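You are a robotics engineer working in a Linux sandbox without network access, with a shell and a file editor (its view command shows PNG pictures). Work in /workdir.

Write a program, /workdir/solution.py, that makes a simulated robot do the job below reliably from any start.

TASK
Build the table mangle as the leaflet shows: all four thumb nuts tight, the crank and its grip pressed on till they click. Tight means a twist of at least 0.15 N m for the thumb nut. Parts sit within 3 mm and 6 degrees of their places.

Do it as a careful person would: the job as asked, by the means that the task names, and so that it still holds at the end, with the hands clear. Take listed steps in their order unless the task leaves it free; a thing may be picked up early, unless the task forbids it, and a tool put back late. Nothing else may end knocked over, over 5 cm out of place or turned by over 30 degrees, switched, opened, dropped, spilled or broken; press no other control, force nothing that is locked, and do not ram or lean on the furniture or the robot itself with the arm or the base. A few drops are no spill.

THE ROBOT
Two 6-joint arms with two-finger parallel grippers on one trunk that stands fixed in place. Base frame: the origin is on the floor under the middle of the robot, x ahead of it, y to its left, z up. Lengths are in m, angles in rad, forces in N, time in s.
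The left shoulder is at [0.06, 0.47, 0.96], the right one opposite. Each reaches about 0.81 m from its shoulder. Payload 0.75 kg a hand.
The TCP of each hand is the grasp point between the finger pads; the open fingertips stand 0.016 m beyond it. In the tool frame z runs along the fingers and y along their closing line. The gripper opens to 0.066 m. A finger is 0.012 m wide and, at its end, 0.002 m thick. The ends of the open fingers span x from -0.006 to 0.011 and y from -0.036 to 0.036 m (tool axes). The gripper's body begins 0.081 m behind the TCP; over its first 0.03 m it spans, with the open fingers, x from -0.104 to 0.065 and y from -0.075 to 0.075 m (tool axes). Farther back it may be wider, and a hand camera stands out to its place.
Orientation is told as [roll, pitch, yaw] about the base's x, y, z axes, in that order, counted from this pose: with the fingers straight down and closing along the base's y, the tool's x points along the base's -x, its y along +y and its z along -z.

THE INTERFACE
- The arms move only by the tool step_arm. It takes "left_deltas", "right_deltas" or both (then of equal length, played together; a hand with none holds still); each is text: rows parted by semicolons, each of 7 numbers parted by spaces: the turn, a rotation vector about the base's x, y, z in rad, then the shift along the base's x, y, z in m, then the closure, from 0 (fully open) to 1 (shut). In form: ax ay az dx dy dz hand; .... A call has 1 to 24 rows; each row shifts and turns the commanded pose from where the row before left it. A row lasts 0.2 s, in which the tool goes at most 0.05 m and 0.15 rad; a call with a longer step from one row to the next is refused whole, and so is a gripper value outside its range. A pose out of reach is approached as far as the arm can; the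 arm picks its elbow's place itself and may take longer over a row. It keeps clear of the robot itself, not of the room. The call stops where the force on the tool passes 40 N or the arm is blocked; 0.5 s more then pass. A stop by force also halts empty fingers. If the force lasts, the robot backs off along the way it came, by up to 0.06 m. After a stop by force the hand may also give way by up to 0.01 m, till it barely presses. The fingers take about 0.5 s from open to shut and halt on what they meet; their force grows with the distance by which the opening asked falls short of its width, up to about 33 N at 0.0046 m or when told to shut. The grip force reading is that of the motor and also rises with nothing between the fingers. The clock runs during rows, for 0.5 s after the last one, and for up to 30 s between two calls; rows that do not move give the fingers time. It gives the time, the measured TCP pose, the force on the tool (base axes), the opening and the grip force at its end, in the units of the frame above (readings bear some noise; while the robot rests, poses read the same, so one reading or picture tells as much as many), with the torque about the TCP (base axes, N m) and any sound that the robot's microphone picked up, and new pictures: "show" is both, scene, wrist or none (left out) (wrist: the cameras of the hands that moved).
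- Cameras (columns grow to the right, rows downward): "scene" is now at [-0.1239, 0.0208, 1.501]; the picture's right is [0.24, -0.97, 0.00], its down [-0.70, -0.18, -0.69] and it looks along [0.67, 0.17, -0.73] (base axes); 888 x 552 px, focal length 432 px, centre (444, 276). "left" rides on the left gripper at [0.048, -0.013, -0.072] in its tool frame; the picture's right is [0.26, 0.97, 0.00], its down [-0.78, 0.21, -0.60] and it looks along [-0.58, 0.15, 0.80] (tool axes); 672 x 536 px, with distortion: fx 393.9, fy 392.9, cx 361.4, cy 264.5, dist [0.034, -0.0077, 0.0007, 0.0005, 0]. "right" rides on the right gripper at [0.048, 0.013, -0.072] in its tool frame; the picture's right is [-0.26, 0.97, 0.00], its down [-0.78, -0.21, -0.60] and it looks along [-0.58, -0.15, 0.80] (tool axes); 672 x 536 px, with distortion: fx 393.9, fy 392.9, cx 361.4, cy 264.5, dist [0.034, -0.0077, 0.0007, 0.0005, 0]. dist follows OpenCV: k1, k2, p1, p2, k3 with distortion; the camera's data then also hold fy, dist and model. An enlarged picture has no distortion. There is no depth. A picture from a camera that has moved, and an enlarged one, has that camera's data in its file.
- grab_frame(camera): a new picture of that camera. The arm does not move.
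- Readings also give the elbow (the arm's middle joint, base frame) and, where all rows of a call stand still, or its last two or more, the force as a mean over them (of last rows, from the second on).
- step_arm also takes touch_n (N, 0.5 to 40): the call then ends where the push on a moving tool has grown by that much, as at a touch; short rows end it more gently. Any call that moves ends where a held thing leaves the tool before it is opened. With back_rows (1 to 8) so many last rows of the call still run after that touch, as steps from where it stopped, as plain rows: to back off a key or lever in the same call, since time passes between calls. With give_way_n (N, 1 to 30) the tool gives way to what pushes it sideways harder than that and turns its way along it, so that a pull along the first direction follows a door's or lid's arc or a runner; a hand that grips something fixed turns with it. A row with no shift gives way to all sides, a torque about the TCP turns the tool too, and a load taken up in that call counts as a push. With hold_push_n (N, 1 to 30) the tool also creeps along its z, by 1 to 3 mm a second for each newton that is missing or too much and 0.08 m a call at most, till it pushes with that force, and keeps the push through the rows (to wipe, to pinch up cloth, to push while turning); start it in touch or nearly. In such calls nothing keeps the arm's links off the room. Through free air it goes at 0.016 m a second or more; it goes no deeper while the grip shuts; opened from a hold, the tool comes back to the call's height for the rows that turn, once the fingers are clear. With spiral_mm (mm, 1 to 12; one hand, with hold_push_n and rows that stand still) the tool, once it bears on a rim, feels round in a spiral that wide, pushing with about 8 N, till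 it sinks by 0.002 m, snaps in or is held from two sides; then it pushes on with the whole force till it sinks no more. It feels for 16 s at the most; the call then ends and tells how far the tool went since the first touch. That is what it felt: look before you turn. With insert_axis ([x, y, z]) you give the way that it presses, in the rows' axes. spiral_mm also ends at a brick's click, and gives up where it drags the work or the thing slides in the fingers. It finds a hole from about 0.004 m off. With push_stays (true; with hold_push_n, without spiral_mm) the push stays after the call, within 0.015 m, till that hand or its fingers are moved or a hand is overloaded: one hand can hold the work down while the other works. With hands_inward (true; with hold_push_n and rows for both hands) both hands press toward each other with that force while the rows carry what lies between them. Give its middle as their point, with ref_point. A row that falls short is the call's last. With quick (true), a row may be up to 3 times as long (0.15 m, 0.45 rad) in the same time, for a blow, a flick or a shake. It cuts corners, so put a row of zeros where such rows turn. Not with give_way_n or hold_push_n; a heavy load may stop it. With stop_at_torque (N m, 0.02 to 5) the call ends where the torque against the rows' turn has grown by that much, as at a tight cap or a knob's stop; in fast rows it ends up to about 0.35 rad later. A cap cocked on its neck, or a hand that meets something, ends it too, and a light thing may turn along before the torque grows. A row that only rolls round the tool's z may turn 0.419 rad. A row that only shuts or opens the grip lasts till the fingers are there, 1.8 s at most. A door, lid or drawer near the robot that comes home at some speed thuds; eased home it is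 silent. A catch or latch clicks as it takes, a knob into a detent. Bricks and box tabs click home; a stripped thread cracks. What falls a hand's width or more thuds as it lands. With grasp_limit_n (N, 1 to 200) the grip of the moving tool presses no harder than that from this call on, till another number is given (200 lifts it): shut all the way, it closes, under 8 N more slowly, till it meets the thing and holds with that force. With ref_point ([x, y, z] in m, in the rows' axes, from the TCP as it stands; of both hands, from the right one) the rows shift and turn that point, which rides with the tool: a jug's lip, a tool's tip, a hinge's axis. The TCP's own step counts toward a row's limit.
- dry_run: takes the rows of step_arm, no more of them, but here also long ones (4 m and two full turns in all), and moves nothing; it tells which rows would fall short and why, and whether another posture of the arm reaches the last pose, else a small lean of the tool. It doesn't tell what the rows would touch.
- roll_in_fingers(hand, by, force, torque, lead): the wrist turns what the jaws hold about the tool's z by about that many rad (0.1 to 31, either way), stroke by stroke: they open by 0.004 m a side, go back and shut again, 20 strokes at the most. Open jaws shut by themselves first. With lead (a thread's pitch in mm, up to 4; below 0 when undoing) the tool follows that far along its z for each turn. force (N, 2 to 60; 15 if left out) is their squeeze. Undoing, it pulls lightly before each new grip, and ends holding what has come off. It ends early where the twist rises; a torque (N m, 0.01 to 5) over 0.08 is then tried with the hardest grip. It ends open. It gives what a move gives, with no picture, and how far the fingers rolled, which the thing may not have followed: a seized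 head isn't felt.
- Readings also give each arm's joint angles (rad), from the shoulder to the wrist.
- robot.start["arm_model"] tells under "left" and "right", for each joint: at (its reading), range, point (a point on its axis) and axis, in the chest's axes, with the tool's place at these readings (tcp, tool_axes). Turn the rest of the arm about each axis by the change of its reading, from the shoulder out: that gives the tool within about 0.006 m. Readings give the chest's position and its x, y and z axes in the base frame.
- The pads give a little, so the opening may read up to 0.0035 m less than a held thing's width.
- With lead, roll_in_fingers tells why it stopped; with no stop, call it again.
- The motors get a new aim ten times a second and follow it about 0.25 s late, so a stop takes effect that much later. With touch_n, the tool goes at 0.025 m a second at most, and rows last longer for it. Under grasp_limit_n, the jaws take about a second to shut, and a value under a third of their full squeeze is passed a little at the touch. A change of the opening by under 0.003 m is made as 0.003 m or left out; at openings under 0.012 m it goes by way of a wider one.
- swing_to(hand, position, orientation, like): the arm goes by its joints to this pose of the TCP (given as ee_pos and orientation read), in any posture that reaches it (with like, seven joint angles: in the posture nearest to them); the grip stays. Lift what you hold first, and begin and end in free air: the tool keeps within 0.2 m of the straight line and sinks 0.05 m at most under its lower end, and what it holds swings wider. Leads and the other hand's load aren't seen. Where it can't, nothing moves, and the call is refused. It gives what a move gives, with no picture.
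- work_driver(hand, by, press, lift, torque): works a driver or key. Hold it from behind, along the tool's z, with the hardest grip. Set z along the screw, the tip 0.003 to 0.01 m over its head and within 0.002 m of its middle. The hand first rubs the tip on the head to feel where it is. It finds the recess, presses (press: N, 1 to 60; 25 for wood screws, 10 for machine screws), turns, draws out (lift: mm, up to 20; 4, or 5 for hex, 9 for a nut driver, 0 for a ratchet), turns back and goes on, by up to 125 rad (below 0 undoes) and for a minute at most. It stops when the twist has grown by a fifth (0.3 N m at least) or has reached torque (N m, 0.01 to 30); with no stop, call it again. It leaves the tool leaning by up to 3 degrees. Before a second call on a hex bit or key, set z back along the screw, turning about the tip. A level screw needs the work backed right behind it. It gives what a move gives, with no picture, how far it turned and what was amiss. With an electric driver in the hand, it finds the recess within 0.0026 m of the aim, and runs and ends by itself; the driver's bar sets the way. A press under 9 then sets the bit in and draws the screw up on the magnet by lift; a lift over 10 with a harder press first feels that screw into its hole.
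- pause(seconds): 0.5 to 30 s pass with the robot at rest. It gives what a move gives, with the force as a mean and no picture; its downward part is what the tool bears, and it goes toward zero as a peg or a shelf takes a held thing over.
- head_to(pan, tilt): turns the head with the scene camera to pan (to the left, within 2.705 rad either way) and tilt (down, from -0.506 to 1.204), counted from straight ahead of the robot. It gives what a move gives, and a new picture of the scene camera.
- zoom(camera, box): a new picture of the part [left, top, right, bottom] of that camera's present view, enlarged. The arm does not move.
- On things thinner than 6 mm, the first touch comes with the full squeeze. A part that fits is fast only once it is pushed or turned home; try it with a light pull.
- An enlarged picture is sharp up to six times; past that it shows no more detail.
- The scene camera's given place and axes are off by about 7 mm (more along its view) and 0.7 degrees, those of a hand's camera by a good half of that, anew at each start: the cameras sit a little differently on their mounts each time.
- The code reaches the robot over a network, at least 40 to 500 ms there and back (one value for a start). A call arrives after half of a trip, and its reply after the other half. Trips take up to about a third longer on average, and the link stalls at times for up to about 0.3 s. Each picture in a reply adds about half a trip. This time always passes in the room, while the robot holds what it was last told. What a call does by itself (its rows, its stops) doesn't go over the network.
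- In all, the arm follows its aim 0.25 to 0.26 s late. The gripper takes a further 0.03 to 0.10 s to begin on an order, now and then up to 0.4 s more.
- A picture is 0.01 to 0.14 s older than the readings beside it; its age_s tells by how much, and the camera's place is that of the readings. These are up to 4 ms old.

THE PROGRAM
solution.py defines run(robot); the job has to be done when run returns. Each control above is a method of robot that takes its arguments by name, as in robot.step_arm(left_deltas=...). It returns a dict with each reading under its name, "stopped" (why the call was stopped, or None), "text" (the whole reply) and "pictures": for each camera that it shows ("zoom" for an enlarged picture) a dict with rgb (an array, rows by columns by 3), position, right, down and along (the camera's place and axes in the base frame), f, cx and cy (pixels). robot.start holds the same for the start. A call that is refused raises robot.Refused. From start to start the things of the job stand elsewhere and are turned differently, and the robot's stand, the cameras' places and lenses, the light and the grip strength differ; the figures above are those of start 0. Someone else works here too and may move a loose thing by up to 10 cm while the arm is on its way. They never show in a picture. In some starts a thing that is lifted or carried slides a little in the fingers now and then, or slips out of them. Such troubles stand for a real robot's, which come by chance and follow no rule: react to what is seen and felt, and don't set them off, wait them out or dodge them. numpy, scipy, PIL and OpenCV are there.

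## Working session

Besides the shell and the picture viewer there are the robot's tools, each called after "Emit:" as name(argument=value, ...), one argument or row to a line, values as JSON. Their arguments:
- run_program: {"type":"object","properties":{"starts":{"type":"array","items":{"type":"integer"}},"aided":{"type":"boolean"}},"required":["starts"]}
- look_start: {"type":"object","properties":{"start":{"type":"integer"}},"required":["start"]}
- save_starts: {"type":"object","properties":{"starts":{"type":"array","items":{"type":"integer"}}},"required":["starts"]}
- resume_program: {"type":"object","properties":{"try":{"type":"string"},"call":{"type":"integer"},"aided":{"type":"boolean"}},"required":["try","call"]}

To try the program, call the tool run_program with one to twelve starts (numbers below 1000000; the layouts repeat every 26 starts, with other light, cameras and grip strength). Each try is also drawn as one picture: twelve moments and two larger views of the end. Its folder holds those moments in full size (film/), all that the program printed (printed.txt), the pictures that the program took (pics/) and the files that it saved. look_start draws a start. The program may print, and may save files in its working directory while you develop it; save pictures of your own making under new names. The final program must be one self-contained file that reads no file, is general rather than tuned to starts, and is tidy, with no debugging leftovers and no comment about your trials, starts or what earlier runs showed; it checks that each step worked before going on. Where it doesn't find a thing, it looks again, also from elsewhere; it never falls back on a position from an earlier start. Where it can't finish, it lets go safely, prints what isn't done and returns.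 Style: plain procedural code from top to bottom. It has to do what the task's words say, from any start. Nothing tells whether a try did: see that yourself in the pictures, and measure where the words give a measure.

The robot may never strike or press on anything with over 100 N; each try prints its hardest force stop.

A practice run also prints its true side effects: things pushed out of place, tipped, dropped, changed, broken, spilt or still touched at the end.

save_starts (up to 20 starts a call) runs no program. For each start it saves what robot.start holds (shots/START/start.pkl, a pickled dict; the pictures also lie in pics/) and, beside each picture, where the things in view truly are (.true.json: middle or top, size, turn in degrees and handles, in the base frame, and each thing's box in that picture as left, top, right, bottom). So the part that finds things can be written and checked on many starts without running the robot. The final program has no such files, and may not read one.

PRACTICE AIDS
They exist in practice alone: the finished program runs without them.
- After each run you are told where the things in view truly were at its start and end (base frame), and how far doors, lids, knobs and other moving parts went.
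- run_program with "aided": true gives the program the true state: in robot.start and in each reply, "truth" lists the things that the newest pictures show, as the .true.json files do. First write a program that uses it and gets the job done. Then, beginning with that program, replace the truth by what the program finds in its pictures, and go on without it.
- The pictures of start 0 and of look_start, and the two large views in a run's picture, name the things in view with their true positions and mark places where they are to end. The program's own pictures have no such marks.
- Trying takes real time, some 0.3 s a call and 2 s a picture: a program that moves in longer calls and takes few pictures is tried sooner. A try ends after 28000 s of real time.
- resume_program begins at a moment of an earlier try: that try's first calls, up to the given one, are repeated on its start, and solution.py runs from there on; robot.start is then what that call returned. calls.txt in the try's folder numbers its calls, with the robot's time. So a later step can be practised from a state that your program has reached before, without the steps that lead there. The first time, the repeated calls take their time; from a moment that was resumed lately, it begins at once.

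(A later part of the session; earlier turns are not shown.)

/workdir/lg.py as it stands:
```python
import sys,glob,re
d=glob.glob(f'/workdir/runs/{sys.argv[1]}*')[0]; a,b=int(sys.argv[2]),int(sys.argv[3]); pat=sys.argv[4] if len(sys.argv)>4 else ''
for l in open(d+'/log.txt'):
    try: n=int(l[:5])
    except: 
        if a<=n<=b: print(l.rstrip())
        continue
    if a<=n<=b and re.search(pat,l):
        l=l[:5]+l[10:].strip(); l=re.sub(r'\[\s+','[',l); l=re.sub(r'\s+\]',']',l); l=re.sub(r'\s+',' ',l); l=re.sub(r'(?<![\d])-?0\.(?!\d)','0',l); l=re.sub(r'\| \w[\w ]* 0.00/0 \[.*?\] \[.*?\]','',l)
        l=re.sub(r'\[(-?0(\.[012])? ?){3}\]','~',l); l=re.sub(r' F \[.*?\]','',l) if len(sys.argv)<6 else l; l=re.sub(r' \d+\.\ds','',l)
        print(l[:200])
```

```bash
cd /workdir && python lg.py 038_start292 862 880 | cut -c1-150; python lg.py 038_start300 980 999 | cut -c1-150
```

```text
 862 creep 1.0 [-0.1 -24.5 -2.3] ~ [10. -15. -11.]
 863 creep 0.2 [-0.2 -24.3 -1.1] ~ [9. -14. -10.]
 865 look l [0.3 0.3 0.2] ~ | held 0.64/237 ~ ~ | drive rol 0.77/86 ~ ~
 866 creep 1.3 [-0.5 -22.4 0] ~ [9. -15. -12.]
 867 creep 1.3 [0 -21.4 0.2] ~ [9. -15. -11.]
 868 creep 1.3 [-0.5 -19.9 -0.4] ~ [9. -14. -12.]
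 870 look l ~ ~ | held 0.66/237 ~ ~ | drive rol 0.78/76 ~ ~
 871 creep 1.3 [0.5 -18.6 0.4] ~ [8. -13. -11.]
 872 creep 1.3 [-0.3 -17.3 1.1] ~ [9. -14. -11.]
 873 creep 1.3 [-0.4 -17.1 0.9] ~ [6. -10. -11.]
 874 creep 1.3 [-0.8 -16.9 0.8] [0.1 0 -0.3] [10. -17. -13.]
 875 creep 1.3 [-0.9 -16.8 0.7] [0.1 0 -0.4] [9. -13. -12.]
 876 creep 1.3 [-1. -16.7 1.] [0.2 0 -0.4] [12. -17. -12.]
 876 ease_on = False
 879 look l [0.3 -0.1 0] ~ | held 0.65/236 ~ ~ | drive rol 0.80/75 ~ ~
 879 TRIAL crank False [-0.6 -16.7 0.8]
 880 move l 3 by [-0.1 -10.2 0] miss [0.9 0 -1.4] C
 980 creep 0.9 [0.5 -31.1 0] [0.1 0 0.4] [-8. -11. 8.]
 981 creep 1.2 [0.5 -29.6 -0.1] [0.5 0 0.1] [-7. -12. 7.]
 983 look r ~ ~ | held 0.70/153 ~ ~ | crank 0.67/172 ~ ~
 984 creep 1.2 [0.6 -29. -0.8] [0.4 0 0.3] [-10. -15. 8.]
 985 creep 1.2 [0.6 -27.8 -0.3] [0.5 0 0.2] [-8. -15. 8.]
 986 creep 1.2 [0.6 -26.1 1.5] [0.8 0 0.3] [-7. -10. 6.]
 988 look r ~ ~ | held 0.71/153 ~ ~ | crank 0.66/161 ~ ~
 989 creep 0.7 [0.1 -25.8 -0.1] [0.7 0 0.3] [-9. -14. 7.]
 990 creep 1.2 [-0.7 -24.8 -0.6] [0.6 0 0.3] [-9. -15. 8.]
 991 creep 1.1 [0.3 -23.3 -0.2] [0.6 0 0.4] [-10. -16. 8.]
 992 creep 1.2 [0.6 -22.9 -0.1] [0.6 0 0.3] [-10. -15. 8.]
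 993 creep 1.2 [1.4 -22.4 -0.5] [0.7 0 0.1] [-10. -15. 7.]
 994 creep 1.2 [1.6 -22.2 -0.4] [0.7 0 0.1] [-12. -16. 9.]
 995 creep 1.2 [3.1 -21.9 -0.5] [0.5 0 -0.3] [-12. -20. 9.]
 995 ease_on = False
 998 look r ~ ~ | held 0.70/153 ~ ~ | crank 0.70/141 [0.4 0.3 0] [0.1 -0.7 0]
 998 TRIAL grip False [0.8 -19.5 -0.3]
 999 move r 4 by [0.1 -13.8 -0.1] miss [-0.4 0.2 -1.3] C
```

```bash
cd /workdir && wc -l src/*.py && cat src/85_mount.py
```

```text
   213 src/10_math.py
    94 src/20_models.py
    81 src/25_parts.py
   298 src/30_vision.py
   215 src/40_find.py
   312 src/50_arm.py
   153 src/55_look.py
   276 src/60_plan.py
   199 src/70_survey.py
   161 src/80_handle.py
   117 src/83_nuts.py
   162 src/84_crank.py
   342 src/85_mount.py
    24 src/99_run.py
   136 src/devtail.py
    93 src/exp.py
    35 src/explib.py
    33 src/kin0.py
  2944 total


# ---------------------------------------------------------------- the leaflet's steps

# The part, the side (and the stud) it goes to, and the parts that guide it.
STEPS = (
    [("drip pan", 0, [("base", 0)])]
    + [("frame", side, [("base", 0)]) for side in BOTH]
    + [("lower bearing", side, [("frame", side)]) for side in BOTH]
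    + [(name, 0, [("frame", -1), ("frame", 1)]) for name in ("drive roller", "top roller")]
    + [("upper bearing", side, [("frame", side)]) for side in BOTH]
    + [("buffer", side, [("frame", side), ("upper bearing", side)]) for side in BOTH]
    + [("top bar", 0, [("frame", -1), ("frame", 1)])]
    + [("thumb nut", (side, stud), [("frame", side), ("top bar", 0)]) for stud in (1, -1) for side in BOTH]
    + [("crank", 0, [("drive roller", 0)]), ("grip", 0, [("crank", 0)])])

# In mm: how high a part sits on the frames, how far over its seat it enters its guides, where it is
# lined up anew on the way in, and how far over its seat it may be let go, the hand having no room lower down.
HEIGHTS = {"lower bearing": 36, "drive roller": 59.9, "top roller": 99.9, "upper bearing": 101.1, "buffer": 123.9, "top bar": 143}
DEPTHS = {"drip pan": 20, "frame": 20, "lower bearing": 107, "drive roller": 91, "top roller": 51, "upper bearing": 42, "buffer": 19,
          "top bar": 15, "thumb nut": 7.2, "crank": 18, "grip": 24.3}
HALTS = {"drip pan": [8], "drive roller": [24], "buffer": [11.5]}
SHORTS = {"lower bearing": (36, 44, 54, 0), "upper bearing": (0, 9, 13, 18), "thumb nut": (5.5,), "drip pan": (3,), "top roller": (3,)}
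# These have play in their seats, so they are lined up once more just before they are let go.
CENTRED = ("drip pan", "top roller")
PINCH_FORCES = (4, 8, 12)


def seat_of(cell, step):
    """Where a step's part belongs, going by the parts that guide it, and the way out of that seat."""
    name, place, guides = step
    poses = [cell["mounted"][guide]["pose"] for guide in guides]
    if name in ("drip pan", "frame"):
        return poses[0] @ spot(0, 95 * place, 16.2), Z
    if name == "thumb nut":
        return poses[0] @ spot(24 * place[1], 0, 150.8), poses[0][:3, 2]
    if name == "crank":
        return crank_seat(cell), -poses[0][:3, 1]
    if name == "grip":
        return pose(carry(poses[0], PIN * MM), turn_between(Y, poses[0][:3, 1])), -poses[0][:3, 1]
    if place:
        return poses[0] @ spot(0, 0, HEIGHTS[name]), poses[0][:3, 2]
    right, left = (carry(T, 145 * MM * Z) for T in poses)
    return pose((right + left) / 2 * [1, 1, 0] + (16.2 + HEIGHTS[name]) * MM * Z, turn_between(Y, unit((left - right) * [1, 1, 0]))), Z


def goals_of(cell, step):
    """The poses in which a step's part may be let go. The crank may go on at a swing, but only held by its hub."""
    name, depth = step[0], DEPTHS[step[0]]
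    seat, way = seat_of(cell, step)
    turns = KINDS[name]["same"] + ([turn(np.pi * Z) @ R for R in KINDS[name]["same"]] if name == "top roller" else [])
    turns = [(R, 0) for R in turns] + [(turn(side * swing * DEG * Y), 1 + swing / 120) for side in BOTH for swing in range(15, 140, 15) if name == "crank"]
    return [{"pose": pose(way * short * MM) @ seat @ pose(R=R), "way": way, "travel": (depth - short + 25) * MM, "cost": cost + 0.04 * short,
             "short": short * MM, "turn": pose(R=R), "width": 20 * MM * (name == "crank")} for R, cost in turns for short in SHORTS.get(name, [0])]


def height_over(cell, step, part):
    seat, way = seat_of(cell, step)
    return (part["pose"][:3, 3] - seat[:3, 3]) @ way


def aim_for(cell, hand, step, goal, height):
    """The tool's pose that puts the held part so high over its seat."""
    seat, way = seat_of(cell, step)
    return pose(way * height + goal.get("dither", 0)) @ seat @ goal["turn"] @ inverse(hand["grasp"])


def guides_of(cell, step):
    return [cell["mounted"][guide] for guide in step[2]]


def loosen(guides, factor=1.0):
    """Takes it that mounted parts may have moved within their play."""
    for guide in guides:
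        guide["cov"] = play_of(guide) * factor ** 2


def line_up(cell, hand, step, goal, height, tolerance, attempts):
    """Brings the held part in line with its seat, so high over it. False if the part is lost."""
    lever = np.clip(hand["held"]["shape"]["radius"], 0.03, 0.1)
    for attempt in range(attempts):
        target, mouth, way = aim_for(cell, hand, step, goal, height), hand["grasp"][:3, 3], seat_of(cell, step)[1]
        if norm(misfit(hand, target, mouth, lever, way)[1]) < tolerance + attempt * 0.12 * MM + 0.004 * lever:
            break
        settle(cell, hand, target, 0.8 * tolerance + 0.003 * lever, mouth, lever, way)
        if not still_held(cell, hand, guides_of(cell, step)):
            return False
    return True


def offer(cell, hand, step, goal):
    """Brings the held part to just outside its seat's mouth. False if the part is lost."""
    for gap, tolerance in ((12, 4), (3, 0.6)):
        height = (DEPTHS[step[0]] + gap) * MM
        glide(cell, hand, aim_for(cell, hand, step, goal, height), 6 * MM)
        if not still_held(cell, hand, guides_of(cell, step)) or not line_up(cell, hand, step, goal, height, tolerance * MM, 6):
            return False
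    return True


def off_line(cell, step, part):
    """How far the part's mouth lies to the side of the way into its seat."""
    seat, way = seat_of(cell, step)
    return norm(np.cross(part["pose"][:3, 3] - seat[:3, 3], way))


def rub(cell, hand, step, goal, height, radius):
    """Circles the held part round its aim while it bears lightly on a rim, so that it finds the mouth."""
    way, T = seat_of(cell, step)[1], aim_for(cell, hand, step, goal, height)
    shifts = [turn(way * 4 * np.pi * share) @ unit(np.cross(way, X)) * radius * min(1, 3 * share, 8 - 8 * share) for share in np.linspace(0, 1, 21)]
    trace(cell, hand, [pose(shift) @ T for shift in shifts], contact=True)


def dither(goal):
    """Sets the aim a little to one side, each time to another."""
    goal["tries"] = goal.get("tries", 0) + 1
    goal["dither"] = turn(goal["way"] * 2.4 * goal["tries"]) @ unit(np.cross(goal["way"], X)) * min(0.4 * goal["tries"], 1.2) * MM


def slide_to(cell, hand, step, goal, height):
    """Slides the held part in to a height. Where it catches, it is circled, or eased off and tried a little to one side."""
    part, way = hand["held"], seat_of(cell, step)[1]
    pace = 2.5 * MM if height > (DEPTHS[step[0]] - 8) * MM else 5 * MM
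    for attempt in range(4):
        now = height_over(cell, step, part)
        if attempt % 2:
            rub(cell, hand, step, goal, now - 2.5 * MM, (1 + 0.5 * attempt) * MM)
        elif attempt:
            dither(goal)
            glide(cell, hand, pose(way * 3 * MM) @ tool(hand), 2.5 * MM, contact=True)
            if not still_held(cell, hand, guides_of(cell, step)) or not line_up(cell, hand, step, goal, now + 2.5 * MM, 0.6 * MM, 3):
                return False
        glide(cell, hand, aim_for(cell, hand, step, goal, max(height, now - 10 * MM) - attempt * MM if attempt else height), pace, contact=True)
        if attempt and height_over(cell, step, part) < now - 6 * MM and now - 10 * MM > height:
            glide(cell, hand, aim_for(cell, hand, step, goal, height), pace, contact=True)
        relax(cell, hand)
        if not still_held(cell, hand, guides_of(cell, step)):
            return False
        in_line = off_line(cell, step, part) < (1.3 if step[0] == "thumb nut" else 4.5) * MM
        if height_over(cell, step, part) < height + 4 * MM and in_line:
            return True
    return False


def slide_in(cell, hand, step, goal):
    """Slides the held part from its seat's mouth to where it is to be let go. False if it catches."""
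    name, halts = step[0], [halt * MM for halt in HALTS.get(step[0], [])]
    end = goal["short"] - 1.5 * MM * (name not in CENTRED)
    for height in [h for h in [(DEPTHS[name] - 7) * MM] + halts if h > end] + [end]:
        if not slide_to(cell, hand, step, goal, height):
            return bool(hand["held"]) and name == "buffer" and height_over(cell, step, hand["held"]) < 6 * MM
        if height in halts and not line_up(cell, hand, step, goal, height, 0.9 * MM, 2):
            return False
    return name not in CENTRED or line_up(cell, hand, step, goal, end, 0.45 * MM, 6)


def ease_on(cell, hand, step, goal):
    """Creeps the held crank or grip up to its pin and on over it, till it falls behind its aim. False if it is lost or stops at the mouth."""
    part, way, depth = hand["held"], seat_of(cell, step)[1], DEPTHS[step[0]] * MM
    lead = take_lead(cell, hand, -way)
    for gap in (6.5 * MM, 3 * MM):
        for _ in range(12):
            if height_over(cell, step, part) > depth + gap:
                creep(cell, hand, lead, -1.3 * MM * way, aim_for(cell, hand, step, goal, 0), hand["grasp"][:3, 3])
        if not still_held(cell, hand, guides_of(cell, step)):
            return False
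    due, inside = height_over(cell, step, part), False
    for _ in range(36):
        height = height_over(cell, step, part)
        inside = height < depth - 4 * MM
        if due < -2 * MM or height - due > (8 if inside else 3.5) * MM:
            break
        line = aim_for(cell, hand, step, goal, 0) if height > depth + 0.5 * MM else tool(hand)
        due -= creep(cell, hand, lead, -(2.5 if inside else 1.3) * MM * way, line, hand["grasp"][:3, 3])
    return inside


def push_on(cell, hand, step, goal):
    """Puts the held crank or grip on its pin, as far as the pinch takes it. False if it is lost or doesn't go on."""
    part, guides, depth = hand["held"], guides_of(cell, step), DEPTHS[step[0]] * MM
    for attempt in range(7):
        glide(cell, hand, aim_for(cell, hand, step, goal, depth + 12 * MM), 6 * MM)
        if not still_held(cell, hand, guides) or not line_up(cell, hand, step, goal, depth + 12 * MM, 1.5 * MM, 5):
            return False
        way = seat_of(cell, step)[1]
        press(cell, hand, way, hand["grasp"][:3, 3], PINCH_FORCES if ease_on(cell, hand, step, goal) else ())
        loosen(guides, 1.5 if step[0] == "grip" else 1.0)
        if not hand["held"] or not still_held(cell, hand, guides):
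            return False
        if "snap" in cell["sounds"] or height_over(cell, step, part) < depth / 2 and off_line(cell, step, part) < 4.5 * MM:
            return True
        for _ in range(3):
            if height_over(cell, step, part) < depth + 3 * MM:
                glide(cell, hand, pose(way * (depth + 9 * MM - height_over(cell, step, part))) @ tool(hand), 4 * MM, contact=True)
        if attempt:
            dither(goal)
    return False


def insert(cell, hand, step, goal):
    """Takes the held part to its seat and into it. False if it is lost or doesn't go in."""
    part, guides, depth = hand["held"], guides_of(cell, step), DEPTHS[step[0]]
    cell["sounds"] = ""
    loosen(guides)
    q = reachable(hand, aim_for(cell, hand, step, goal, (depth + 25) * MM))
    if q is None or not travel(cell, hand, q) or not still_held(cell, hand, guides):
        return False
    if step[0] in PUSH_FITS:
        return push_on(cell, hand, step, goal)
    for _ in range(2):
        if not offer(cell, hand, step, goal):
            return False
        if slide_in(cell, hand, step, goal):
            return True
        if hand["held"]:
            glide(cell, hand, pose(seat_of(cell, step)[1] * ((depth + 12) * MM - height_over(cell, step, part))) @ tool(hand), 5 * MM)
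        loosen(guides)
        if not hand["held"] or not still_held(cell, hand, guides):
            return False
    return False


def misplacement(cell, step, part):
    """The shift and the angle between a part and its seat. A buffer may stand a little high till the bar presses it down."""
    seat, name = seat_of(cell, step)[0], step[0]
    seat = seat @ pose(R=turn(swing_of(part) * Y)) if name == "crank" else seat
    turns = [np.eye(3)] + [turn(np.pi * Z)] * (name == "top roller")
    shift = middle_of(part) - carry(seat, part["shape"]["middle"])
    shift[2] -= np.clip(shift[2], 0, 4 * MM) * (name == "buffer")
    return shift, min(turn_apart(name, part["pose"][:3, :3], seat[:3, :3] @ R) for R in turns)


def seated(cell, step, part):
    """Whether a part that was let go sits well enough to go on. Pan and top roller have play, and are to lie in its middle."""
    (shift, angle), name = misplacement(cell, step, part), step[0]
    part["checks"] = part.get("checks", 0) + 1
    if name == "thumb nut":
        return norm(shift[:2]) < 2.5 * MM and shift[2] < 9 * MM and angle < 10 * DEG
    if name in CENTRED and part["checks"] < 5 and (norm(shift[:2]) > 2.3 * MM if name == "drip pan" else abs(shift[1]) > 1.4 * MM):
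        return False
    return name in PUSH_FITS or (norm(shift) < 2.5 * MM and angle < 5 * DEG if part["checks"] < 3 else norm(shift) < 4.5 * MM and angle < 8 * DEG)


def find_in_seat(cell, hand, step, part):
    """Finds where on its way into the seat a part that was let go has stopped. False if the pictures don't show it there."""
    if part["name"] == "crank":
        find_swing(cell, part)
        return part["score"] > 0.25
    view, way = look(cell, hand, [part]), seat_of(cell, step)[1]
    if view and part["score"] < 0.5:
        others = without(cell["things"], part) + bodies(hand, T=tool(hand))[:2]
        fits = [search(view, [dict(part, pose=pose(way * height * MM) @ part["pose"])], others) for height in np.arange(4, DEPTHS[step[0]] + 4, 4)]
        best = max(fits, key=lambda fit: fit["score"])
        if best["score"] > max(0.45, part["score"] + 0.15):
            part.update(pose=best["things"][0]["pose"], score=best["score"])
    least = 0.42 if part["name"] == "thumb nut" else 0.25
    if part["name"] in LONG_PARTS or view is None or part["score"] < max(0.35, least):
        inspect(cell, [part])
    return part["score"] > least


def fit_part(cell, hand, step, goal):
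    """Puts the held part into its seat, lets go and checks how it sits."""
    part, name = hand["held"], step[0]
    if not insert(cell, hand, step, goal):
        return False
    let_go(cell, hand, opening_for(hand, tool(hand), hand["pinch"], obstacles_for(cell, hand))[0])
    seat, way = seat_of(cell, step)
    if name in CENTRED:
        part.update(pose=pose(misplacement(cell, step, part)[0] * [1, 1, 0]) @ seat, cov=spread((1.2, 1.5, 1), 0.8))
    elif name == "crank":
        part.update(swung(dict(part, pose=seat), swing_of(part)))
    else:
        part.update(pose=pose(way * 6 * MM * (name == "thumb nut")) @ seat, cov=spread(0.8, 0.8) + np.pad(np.outer(way, way), (0, 3)) * (2 * MM) ** 2)
    part["mounted"] = name in PUSH_FITS
    withdraw(cell, hand)
    found = find_in_seat(cell, hand, step, part)
    if name in PUSH_FITS:
        part["clicked"] = press_home(cell, part, 3 if found else 1)
    if name == "crank":
        find_swing(cell, part)
    part["mounted"] = (found or part.get("clicked", False)) and seated(cell, step, part)
    if part["mounted"] and name == "thumb nut" and not screw_on(cell, part) and not screw_on(cell, part):
        found = find_in_seat(cell, hand, step, part)
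        part["mounted"] = found and height_over(cell, step, part) < 4.8 * MM
    if not found and not part["mounted"]:
        forget(cell, part)
    if part["mounted"]:
        part["cov"] = play_of(part)
        cell["mounted"][step[:2]] = part
    part["astray"] = not part["mounted"]
    return part["mounted"]


def do_step(cell, step):
    """Fetches a step's part and mounts it, trying again where something goes amiss."""
    name, setbacks = step[0], 0
    if name == "grip":
        hang_crank(cell, 10 * DEG)
    for _ in range(30):
        holder = next((hand for hand in cell["hands"].values() if hand["held"]), None)
        if not loose_parts(cell, name):
            search_bench(cell, name)
        parts = [holder["held"]] if holder else [part for part in loose_parts(cell, name) if part.get("astray")] or loose_parts(cell, name)
        routes = [(route, part) for part in parts for route in [plan(cell, part, goals_of(cell, step))] if route]
        route, part = min(routes, key=lambda option: option[0]["cost"] + option[1]["leaning"], default=(None, None))
        doubtful = [] if holder else [part for part in ([part] if route else parts) if is_doubtful(part)]
        if doubtful:
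            study(cell, doubtful[0])
        elif route and not holder:
            pick(cell, part, route)
        elif route and "turn" not in route["stop"]:
            put_down(cell, holder, route["stop"]["pose"])
        elif route and fit_part(cell, holder, step, route["stop"]):
            return True
        else:
            setbacks += 1
            if setbacks > 5:
                break
            if holder and holder["held"] and (not route or setbacks == 3):
                set_aside(cell, holder)
            elif not route and parts and setbacks % 2:
                study(cell, parts[setbacks // 2 % len(parts)])
            elif not route and parts:
                doubt(cell, min(parts, key=lambda part: part["rating"]))
    return False


def finish(cell):
    """Hangs the crank, goes back to nuts that didn't get tight and looks the mangle over. Gives what is amiss."""
    crank, parts = cell["mounted"]["crank", 0], [cell["mounted"][step[:2]] for step in STEPS[:-1]]
    forget(cell, cell["mounted"]["grip", 0])
    crank["shape"] = SHAPES["crank with grip"]
    find_swing(cell, crank)
    amiss = ["the crank doesn't hang down"] * (not hang_crank(cell, 3 * DEG))
    amiss += ["the %s didn't click" % name for name in PUSH_FITS if not cell["mounted"][name, 0]["clicked"]]
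    amiss += ["a thumb nut isn't tight" for nut in parts if not nut.get("tight", True) and not screw_on(cell, nut)]
    inspect(cell, parts)
    for step, part in zip(STEPS, parts):
        shift, angle = misplacement(cell, step, part)
        amiss += ["the %s seems to sit off its place" % step[0]] * bool(norm(shift) > 3 * MM or angle > 6 * DEG)
    return amiss
```

```bash
cd /workdir && cat src/99_run.py && cat src/50_arm.py
```

```text
def build(cell):
    """Goes through the leaflet's steps. Gives what is amiss at the end."""
    for index, step in enumerate(STEPS):
        if not do_step(cell, step):
            return ["the %s isn't mounted" % later[0] for later in STEPS[index:]]
    return finish(cell)


def run(robot):
    cell = set_up(robot)
    if cell is None:
        print("Not done: the bench wasn't found, so nothing is mounted.")
        return
    try:
        amiss = build(cell)
    except robot.Refused as refusal:
        amiss = ["the robot refused a move (%s)" % refusal] + ["the %s isn't mounted" % step[0] for step in STEPS if step[:2] not in cell["mounted"]]
    for hand in cell["hands"].values():
        if hand["held"]:
            set_aside(cell, hand)
        park(cell, hand)
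    print("Not done: %s." % "; ".join(amiss) if amiss else "The mangle is built.")


# ---------------------------------------------------------------- the arms
# All poses are in the bench's frame: the base frame, shifted to the middle of the mangle's base.

UPPER_ARM, ARM_BEND, FOREARM, HAND = 0.30585, 0.19595, 0.3, 0.2
JOINT_RANGE = np.array([[-3.0, 3.0], [-1.78, 1.2], [0.25, 3.05], [-2.9, 2.9], [0.12, 2.15], [-2.9, 2.9]])
JOINT_FRICTION = np.array([1.8, 21.5, 5.5, 2, 3.5, 2]) * 1e-3
JOINT_STIFFNESS = np.array([160, 200, 200, 65, 125, 15.0])
JOINT_NOISE = np.array([1.0, 2.2, 2.2, 1.2, 1.5, 1.2]) * 1e-3
FINGERS_DOWN = np.diag([-1.0, 1.0, -1.0])
OPENING = 0.066
TIP = np.array([3.4, 0, 16]) * MM

# The readings are off by a part that is fixed in the bench's frame, a part that is fixed in the
# tool's frame, and a part that wanders as the arm moves. Pictures keep an estimate of all three.
WANDER = spread(3, 0.7)
FIRST_ERROR = block_diag(spread(11, 2), spread(2.5, 2.7), WANDER)


def new_hand(side, start):
    chest = np.array(start["chest position"])
    hand = {"side": side, "sign": -1 if side == "left" else 1, "shoulder": chest + start["arm_model"][side]["point"][1],
            "error": np.zeros(18), "cov": FIRST_ERROR.copy(), "friction": JOINT_FRICTION.copy(), "way": np.zeros(6),
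            "closure": 1 - min(start[side + "_grip_width"] / OPENING, 1), "held": None, "width": start[side + "_grip_width"], "mount score": 0.45}
    hand["q"] = np.array(start[side + "_joint angles"])[[0, 1, 3, 4, 5, 6]]
    hand["aim"], hand["read"] = hand["q"].copy(), told_pose(start, side)
    hand["mount"] = inverse(hand["read"]) @ view_of(start["pictures"][side])["told"]
    return hand


def told_pose(reply, side):
    roll, pitch, yaw = reply[side + "_orientation"]
    return pose(reply[side + "_ee_pos"], turn(yaw * Z) @ turn(pitch * Y) @ turn(roll * X) @ FINGERS_DOWN)


def links(hand, q):
    """The poses of the upper arm, the forearm and the tool, and how each joint moves the tool."""
    s = hand["sign"]
    waist = turn(s * q[0] * Z)
    upper, bent = waist @ turn((q[1] + ARM_BEND) * Y), waist @ turn((q[1] + q[2]) * Y)
    elbow = hand["shoulder"] + upper[:, 2] * UPPER_ARM
    wrist, rolled = elbow + bent[:, 2] * FOREARM, bent @ turn(s * q[3] * Z)
    R = rolled @ turn(q[4] * Y) @ turn(s * q[5] * Z)
    tcp = wrist + R[:, 2] * HAND
    axes = np.array([s * Z, waist[:, 1], waist[:, 1], s * bent[:, 2], rolled[:, 1], s * R[:, 2]])
    levers = tcp - np.array([hand["shoulder"], hand["shoulder"], elbow, wrist, wrist, wrist])
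    return pose(hand["shoulder"], upper), pose(wrist, rolled), pose(tcp, R), np.vstack([np.cross(axes, levers).T, axes.T])


def truly(hand, read):
    """Where the tool truly is when it reads so."""
    fixed, own, wander = hand["error"].reshape(3, 6)
    R = read[:3, :3]
    return pose(read[:3, 3] + fixed[:3] + wander[:3] + R @ own[:3], turn(fixed[3:] + wander[3:]) @ R @ turn(own[3:]))


def tool(hand):
    return truly(hand, hand["read"])


def joints_for(hand, T):
    """The joint angles that truly put the tool at the poses T, and how much of the reach is left."""
    fixed, own, wander = hand["error"].reshape(3, 6)
    R = turn(-fixed[3:] - wander[3:]) @ T[..., :3, :3] @ turn(-own[3:])
    return joints_reading(hand, T[..., :3, 3] - fixed[:3] - wander[:3] - R @ own[:3], R)


def joints_reading(hand, point, R):
    """The joint angles at which the tool reads so, and how much of the reach is left."""
    wrist = point - HAND * R[..., 2] - hand["shoulder"]
    distance, heading = np.linalg.norm(wrist, axis=-1), np.arctan2(wrist[..., 1], wrist[..., 0])
    bend = np.arccos(np.clip((distance ** 2 - UPPER_ARM ** 2 - FOREARM ** 2) / (2 * UPPER_ARM * FOREARM), -1, 1))
    lean = np.arccos(wrist[..., 2] / distance) - np.arctan2(FOREARM * np.sin(bend), UPPER_ARM + FOREARM * np.cos(bend))
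    ch, sh, cp, sp = np.cos(heading), np.sin(heading), np.cos(lean + bend), np.sin(lean + bend)
    M = np.stack([np.stack(row, axis=-1) for row in ((cp * ch, cp * sh, -sp), (-sh, ch, 0 * ch), (sp * ch, sp * sh, cp))], axis=-2) @ R
    s = hand["sign"]
    q = np.stack([s * heading, lean - ARM_BEND, bend + ARM_BEND, s * np.arctan2(M[..., 1, 2], M[..., 0, 2]),
                  np.arccos(np.clip(M[..., 2, 2], -1, 1)), s * np.arctan2(M[..., 2, 1], -M[..., 2, 0])], axis=-1)
    return q, UPPER_ARM + FOREARM - distance


def reachable(hand, T):
    """The joint angles for one pose, or None."""
    q, left = joints_for(hand, T)
    return q if left > MM and np.all((q > JOINT_RANGE[:, 0]) & (q < JOINT_RANGE[:, 1])) else None


def error_map(hand):
    R = hand["read"][:3, :3]
    return np.hstack([np.eye(6), block_diag(R, R), np.eye(6)])


def rig_of(hand):
    return {"pivot": tool(hand)[:3, 3], "cov": error_map(hand) @ hand["cov"] @ error_map(hand).T}


def learn_error(hand, step, cov):
    """Takes in that a picture found the tool this step from where it was thought to be."""
    before, H = rig_of(hand)["cov"], error_map(hand)
    gain = hand["cov"] @ H.T @ np.linalg.inv(before)
    wanted = nudge(step, tool(hand)[:3, 3]) @ tool(hand)
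    for _ in range(2):
        hand["error"] += gain @ step_of(wanted @ inverse(tool(hand)), tool(hand)[:3, 3])
    hand["cov"] -= gain @ (before - cov) @ gain.T
    hand["cov"][12:, 12:] += spread(0.25, 0.08)
    carry_along(hand)


def carry_along(hand):
    thing = hand["held"]
    if thing:
        T = tool(hand) @ hand["grasp"]
        R = block_diag(*[T[:3, :3] @ thing["pose"][:3, :3].T] * 2)
        thing.update(pose=T, cov=R @ thing["cov"] @ R.T)


def take_readings(cell, reply):
    """Notes the sounds and the arms' readings. The joint angles are rounded; the tool's position refines them."""
    cell["sounds"] += str(reply.get("heard", ""))
    for side, hand in cell["hands"].items():
        if side + "_ee_pos" in reply:
            q = np.array(reply[side + "_joint angles"])[[0, 1, 3, 4, 5, 6]]
            _, _, read, J = links(hand, q)
            finer = np.array(reply[side + "_ee_pos"]) - cell["origin"] - read[:3, 3]
            q = q + J[:3].T @ np.linalg.solve(J[:3] @ J[:3].T + 0.12 * np.eye(3), finer)
            read = links(hand, q)[2]
            kept = np.exp(-norm((q - hand["q"]) * [1, 1, 1, 0.5, 0.5, 0.3]) / 1.2)
            fade = np.r_[np.ones(12), np.full(6, kept)]
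            hand["error"] *= fade
            hand["cov"] = hand["cov"] * np.outer(fade, fade)
            hand["cov"][12:, 12:] += (1 - kept ** 2) * WANDER
            hand.update(q=q, read=read, width=reply[side + "_grip_width"], wrench=np.r_[reply[side + "_contact_force"], reply[side + "_wrist_torque"]])
            carry_along(hand)
    return reply


def bodies(hand, q=None, width=None, T=None):
    """The arm's parts as things, the fingers first."""
    q, width = hand["q"] if q is None else q, hand["width"] if width is None else width
    upper, forearm, read, _ = links(hand, q)
    T = truly(hand, read) if T is None else T
    fix = T @ inverse(read)
    return [thing_at("left finger", T @ pose(Y * width / 2), rides=True), thing_at("right finger", T @ pose(-Y * width / 2), rides=True),
            thing_at("palm", T, rides=True), thing_at("wrist", T, rides=True),
            thing_at("forearm", fix @ forearm, rides=True), thing_at("upper arm", upper)]


def sag_of(hand, q):
    """How far the joints come to rest beyond their command, by the arm's own weight."""
    return np.array([0, 0.053 * norm((links(hand, q)[1][:3, 3] - hand["shoulder"])[:2]), 0.005, 0, 0, 0])


def steps_between(hand, a, b, pace):
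    """The turns and shifts of the command that take the arm from one posture to another, each short enough for a row."""
    for count in range(1 + int(np.abs(b - a).sum() / 0.4 / pace), 400):
        poses = [links(hand, q - sag_of(hand, q))[2] for q in np.linspace(a, b, count + 1)]
        steps = [np.r_[turn_vector(B[:3, :3] @ A[:3, :3].T), B[:3, 3] - A[:3, 3]] for A, B in zip(poses, poses[1:])]
        if all(norm(step[:3]) < 0.14 * pace and norm(step[3:]) < 0.044 * pace for step in steps):
            break
    return steps


def send(cell, hand, aims, closures=None, **options):
    """Plays one row for each aim (joint angles), or several rows where the step is too long for one."""
    rows = []
    for aim, closure in zip(aims, closures or [hand["closure"]] * len(aims)):
        rows += [" ".join("%.7f" % v for v in (*step, closure)) for step in steps_between(hand, hand["aim"], aim, 3.1 if options.get("quick") else 1.0)]
        hand["aim"], hand["closure"] = aim.copy(), closure
    return play(cell, hand, rows, **options)


def play(cell, hand, rows, **options):
    """Plays rows in as few calls as it takes. A stop sets the command on the tool, so it is then raised by the sag again."""
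    calls = -(-len(rows) // 24)
    for k in range(calls):
        part = rows[k * len(rows) // calls:(k + 1) * len(rows) // calls]
        reply = take_readings(cell, cell["robot"].step_arm(**{hand["side"] + "_deltas": "; ".join(part)}, **options))
        if reply["stopped"]:
            hand["aim"] = hand["q"] + sag_of(hand, hand["q"])
            break
    return reply


def friction_of(hand, q):
    """How far each joint trails its aim. The shoulder's friction grows with the load on it."""
    upper, forearm, _, _ = links(hand, q)
    load = 1.15 if hand["held"] and hand["held"]["shape"]["radius"] > 0.07 else 1.0
    return hand["friction"] * np.r_[1, load * (0.25 + 1.5 * norm((forearm - upper)[:2, 3])), 1, 1, 1, 1]


def follow(cell, hand, path, contact=False, again=2):
    """Takes the joints along a path, one row for each of its points, leading each by its friction.

    In free air, a move that ends far off its mark is made up for.
    """
    start, aims, way = hand["q"], [], np.zeros(6)
    for before, q in zip([start] + list(path), path):
        way = np.where(np.abs(q - before) > 2e-5, np.sign(q - before), way)
        aims.append(q + way * friction_of(hand, q))
    reply = send(cell, hand, aims + [aims[-1]] * 2 + [path[-1]])
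    if reply["stopped"]:
        relax(cell, hand)
    elif not contact:
        short = (path[-1] - hand["q"]) * way
        stuck = (np.abs(hand["q"] - start) < 1e-3) & (short > 1e-3)
        if np.abs(path[-1] - start).max() < 0.25:
            reversed_ = way * hand["way"] < 0
            hand["friction"] = np.clip(hand["friction"] + 0.08 * reversed_ * np.clip(short, -0.012, 0.012), 0.6 * JOINT_FRICTION, 1.8 * JOINT_FRICTION)
        hand["aim"] = np.where(way != 0, hand["q"] - way * stuck * 0.15 * hand["friction"], hand["aim"])
        hand["way"] = np.where(way != 0, way, hand["way"])
        if again and norm(links(hand, path[-1])[2][:3, 3] - hand["read"][:3, 3]) > 14 * MM:
            return follow(cell, hand, np.linspace(hand["q"], path[-1], 4)[1:], again=again - 1)
    return reply


def relax(cell, hand):
    """Takes back what the aim lies beyond the tool."""
    return send(cell, hand, [hand["q"].copy()])


def trace(cell, hand, poses, **options):
    """Moves the tool through the poses, as far as it reaches."""
    offset, path = hand["q"] - joints_for(hand, tool(hand))[0], []
    for T in poses:
        q = reachable(hand, T)
        if q is None:
            break
        path.append(q + offset)
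    return follow(cell, hand, path, **options) if path else None


def glide(cell, hand, goal, pace=8 * MM, pivot=None, **options):
    """Moves the tool to a goal so that the pivot, by default the tool's own point, goes along a straight line."""
    T = tool(hand)
    pivot = T[:3, 3] if pivot is None else pivot
    step = step_of(goal @ inverse(T), pivot)
    count = 1 + int(max(norm(step[:3]), norm(step[3:]) * 0.1) / pace)
    return trace(cell, hand, [nudge(step * k / count, pivot) @ T for k in range(1, count + 1)], **options)


def misfit(hand, goal, point, lever, loose):
    """The weights and the weighted step from the tool to a goal. Along loose a miss matters less."""
    T = tool(hand)
    arm = carry(T, point) - T[:3, 3]
    weights = block_diag(np.eye(3) - 0.7 * np.outer(loose, loose), np.diag(np.ones(3) * lever))
    weights[:3, 3:] = weights[:3, :3] @ np.cross(np.eye(3), arm).T
    return weights, weights @ step_of(goal @ inverse(T), T[:3, 3])


def correct(cell, hand, goal, point=TIP, lever=0.03, loose=Z):
    """One small move toward a goal, by just those joints whose moving gains more than it scatters."""
    weights, miss = misfit(hand, goal, point, lever, loose)
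    J, best = weights @ links(hand, hand["q"])[3], (miss @ miss, None)
    for chosen in range(1, 64):
        moving = np.array([chosen >> k & 1 for k in range(6)], bool)
        change = np.zeros(6)
        change[moving] = np.linalg.solve(J[:, moving].T @ J[:, moving] + 2e-4 * np.eye(moving.sum()), J[:, moving].T @ miss)
        cost = np.sum((miss - J @ change) ** 2) + np.sum((J * JOINT_NOISE)[:, moving] ** 2) * 0.6 + 2e-4 * change @ change
        if cost < best[0]:
            best = (cost, change)
    if best[1] is not None:
        hand["aim"] = np.where(best[1] != 0, hand["aim"], hand["q"])
        follow(cell, hand, [hand["q"] + best[1]])
    return best[1] is not None


def settle(cell, hand, goal, tolerance, point=TIP, lever=0.03, loose=Z):
    """Corrects till the readings put the tool within the tolerance of a goal."""
    for _ in range(5):
        if norm(misfit(hand, goal, point, lever, loose)[1]) < tolerance or not correct(cell, hand, goal, point, lever, loose):
            break
    return norm(misfit(hand, goal, point, lever, loose)[1])


def take_lead(cell, hand, way):
    """Leads each joint by most of its friction, in the direction that takes the tool along a way. Gives those directions."""
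    lead = np.sign(np.linalg.solve(links(hand, hand["q"])[3], np.r_[way, 0, 0, 0]))
    send(cell, hand, [hand["q"] + 0.8 * lead * friction_of(hand, hand["q"])])
    return lead


def creep(cell, hand, lead, advance, goal, point):
    """One short step that also draws a point of the tool toward the line through a goal. Gives how far ahead it aimed.

    No joint turns back, so each keeps its lead and follows closely.
    """
    way = unit(advance)
    weights, miss = misfit(hand, goal, point, 0.03, way)
    aside = miss[:3] - way * (miss[:3] @ way)
    pace = 1 - 0.9 * ramp(norm(aside), MM, 2.5 * MM)
    wanted = np.r_[pace * weights[:3, :3] @ advance + aside * min(0.5, 1.8 * MM / (norm(aside) + 1e-9)), 0.25 * miss[3:]]
    J = weights @ links(hand, hand["q"])[3]
    change = lead * nnls(np.vstack([J * lead, 0.01 * np.eye(6)]), np.r_[wanted, np.zeros(6)])[0]
    send(cell, hand, [hand["aim"] + change])
    return np.linalg.solve(weights[:3, :3], J[:3] @ change) @ way


def push(cell, hand, force, point):
    """Aims so far beyond where the tool is that the soft joints put a force on a point. False if the call was stopped."""
    torque = links(hand, hand["q"])[3].T @ np.r_[force, np.cross(point - tool(hand)[:3, 3], force)]
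    aim = hand["q"] + torque / JOINT_STIFFNESS + 0.7 * np.clip(torque / JOINT_STIFFNESS / 0.01, -1, 1) * friction_of(hand, hand["q"])
    return not send(cell, hand, [(hand["aim"] + aim) / 2, aim, aim, aim])["stopped"]


def closure_for(width):
    return float(np.clip(1 - width / OPENING, 0, 1))


def set_fingers(cell, hand, width):
    hand["closure"] = closure_for(width)
    return play(cell, hand, ["0 0 0 0 0 0 %.4f" % hand["closure"]])
```

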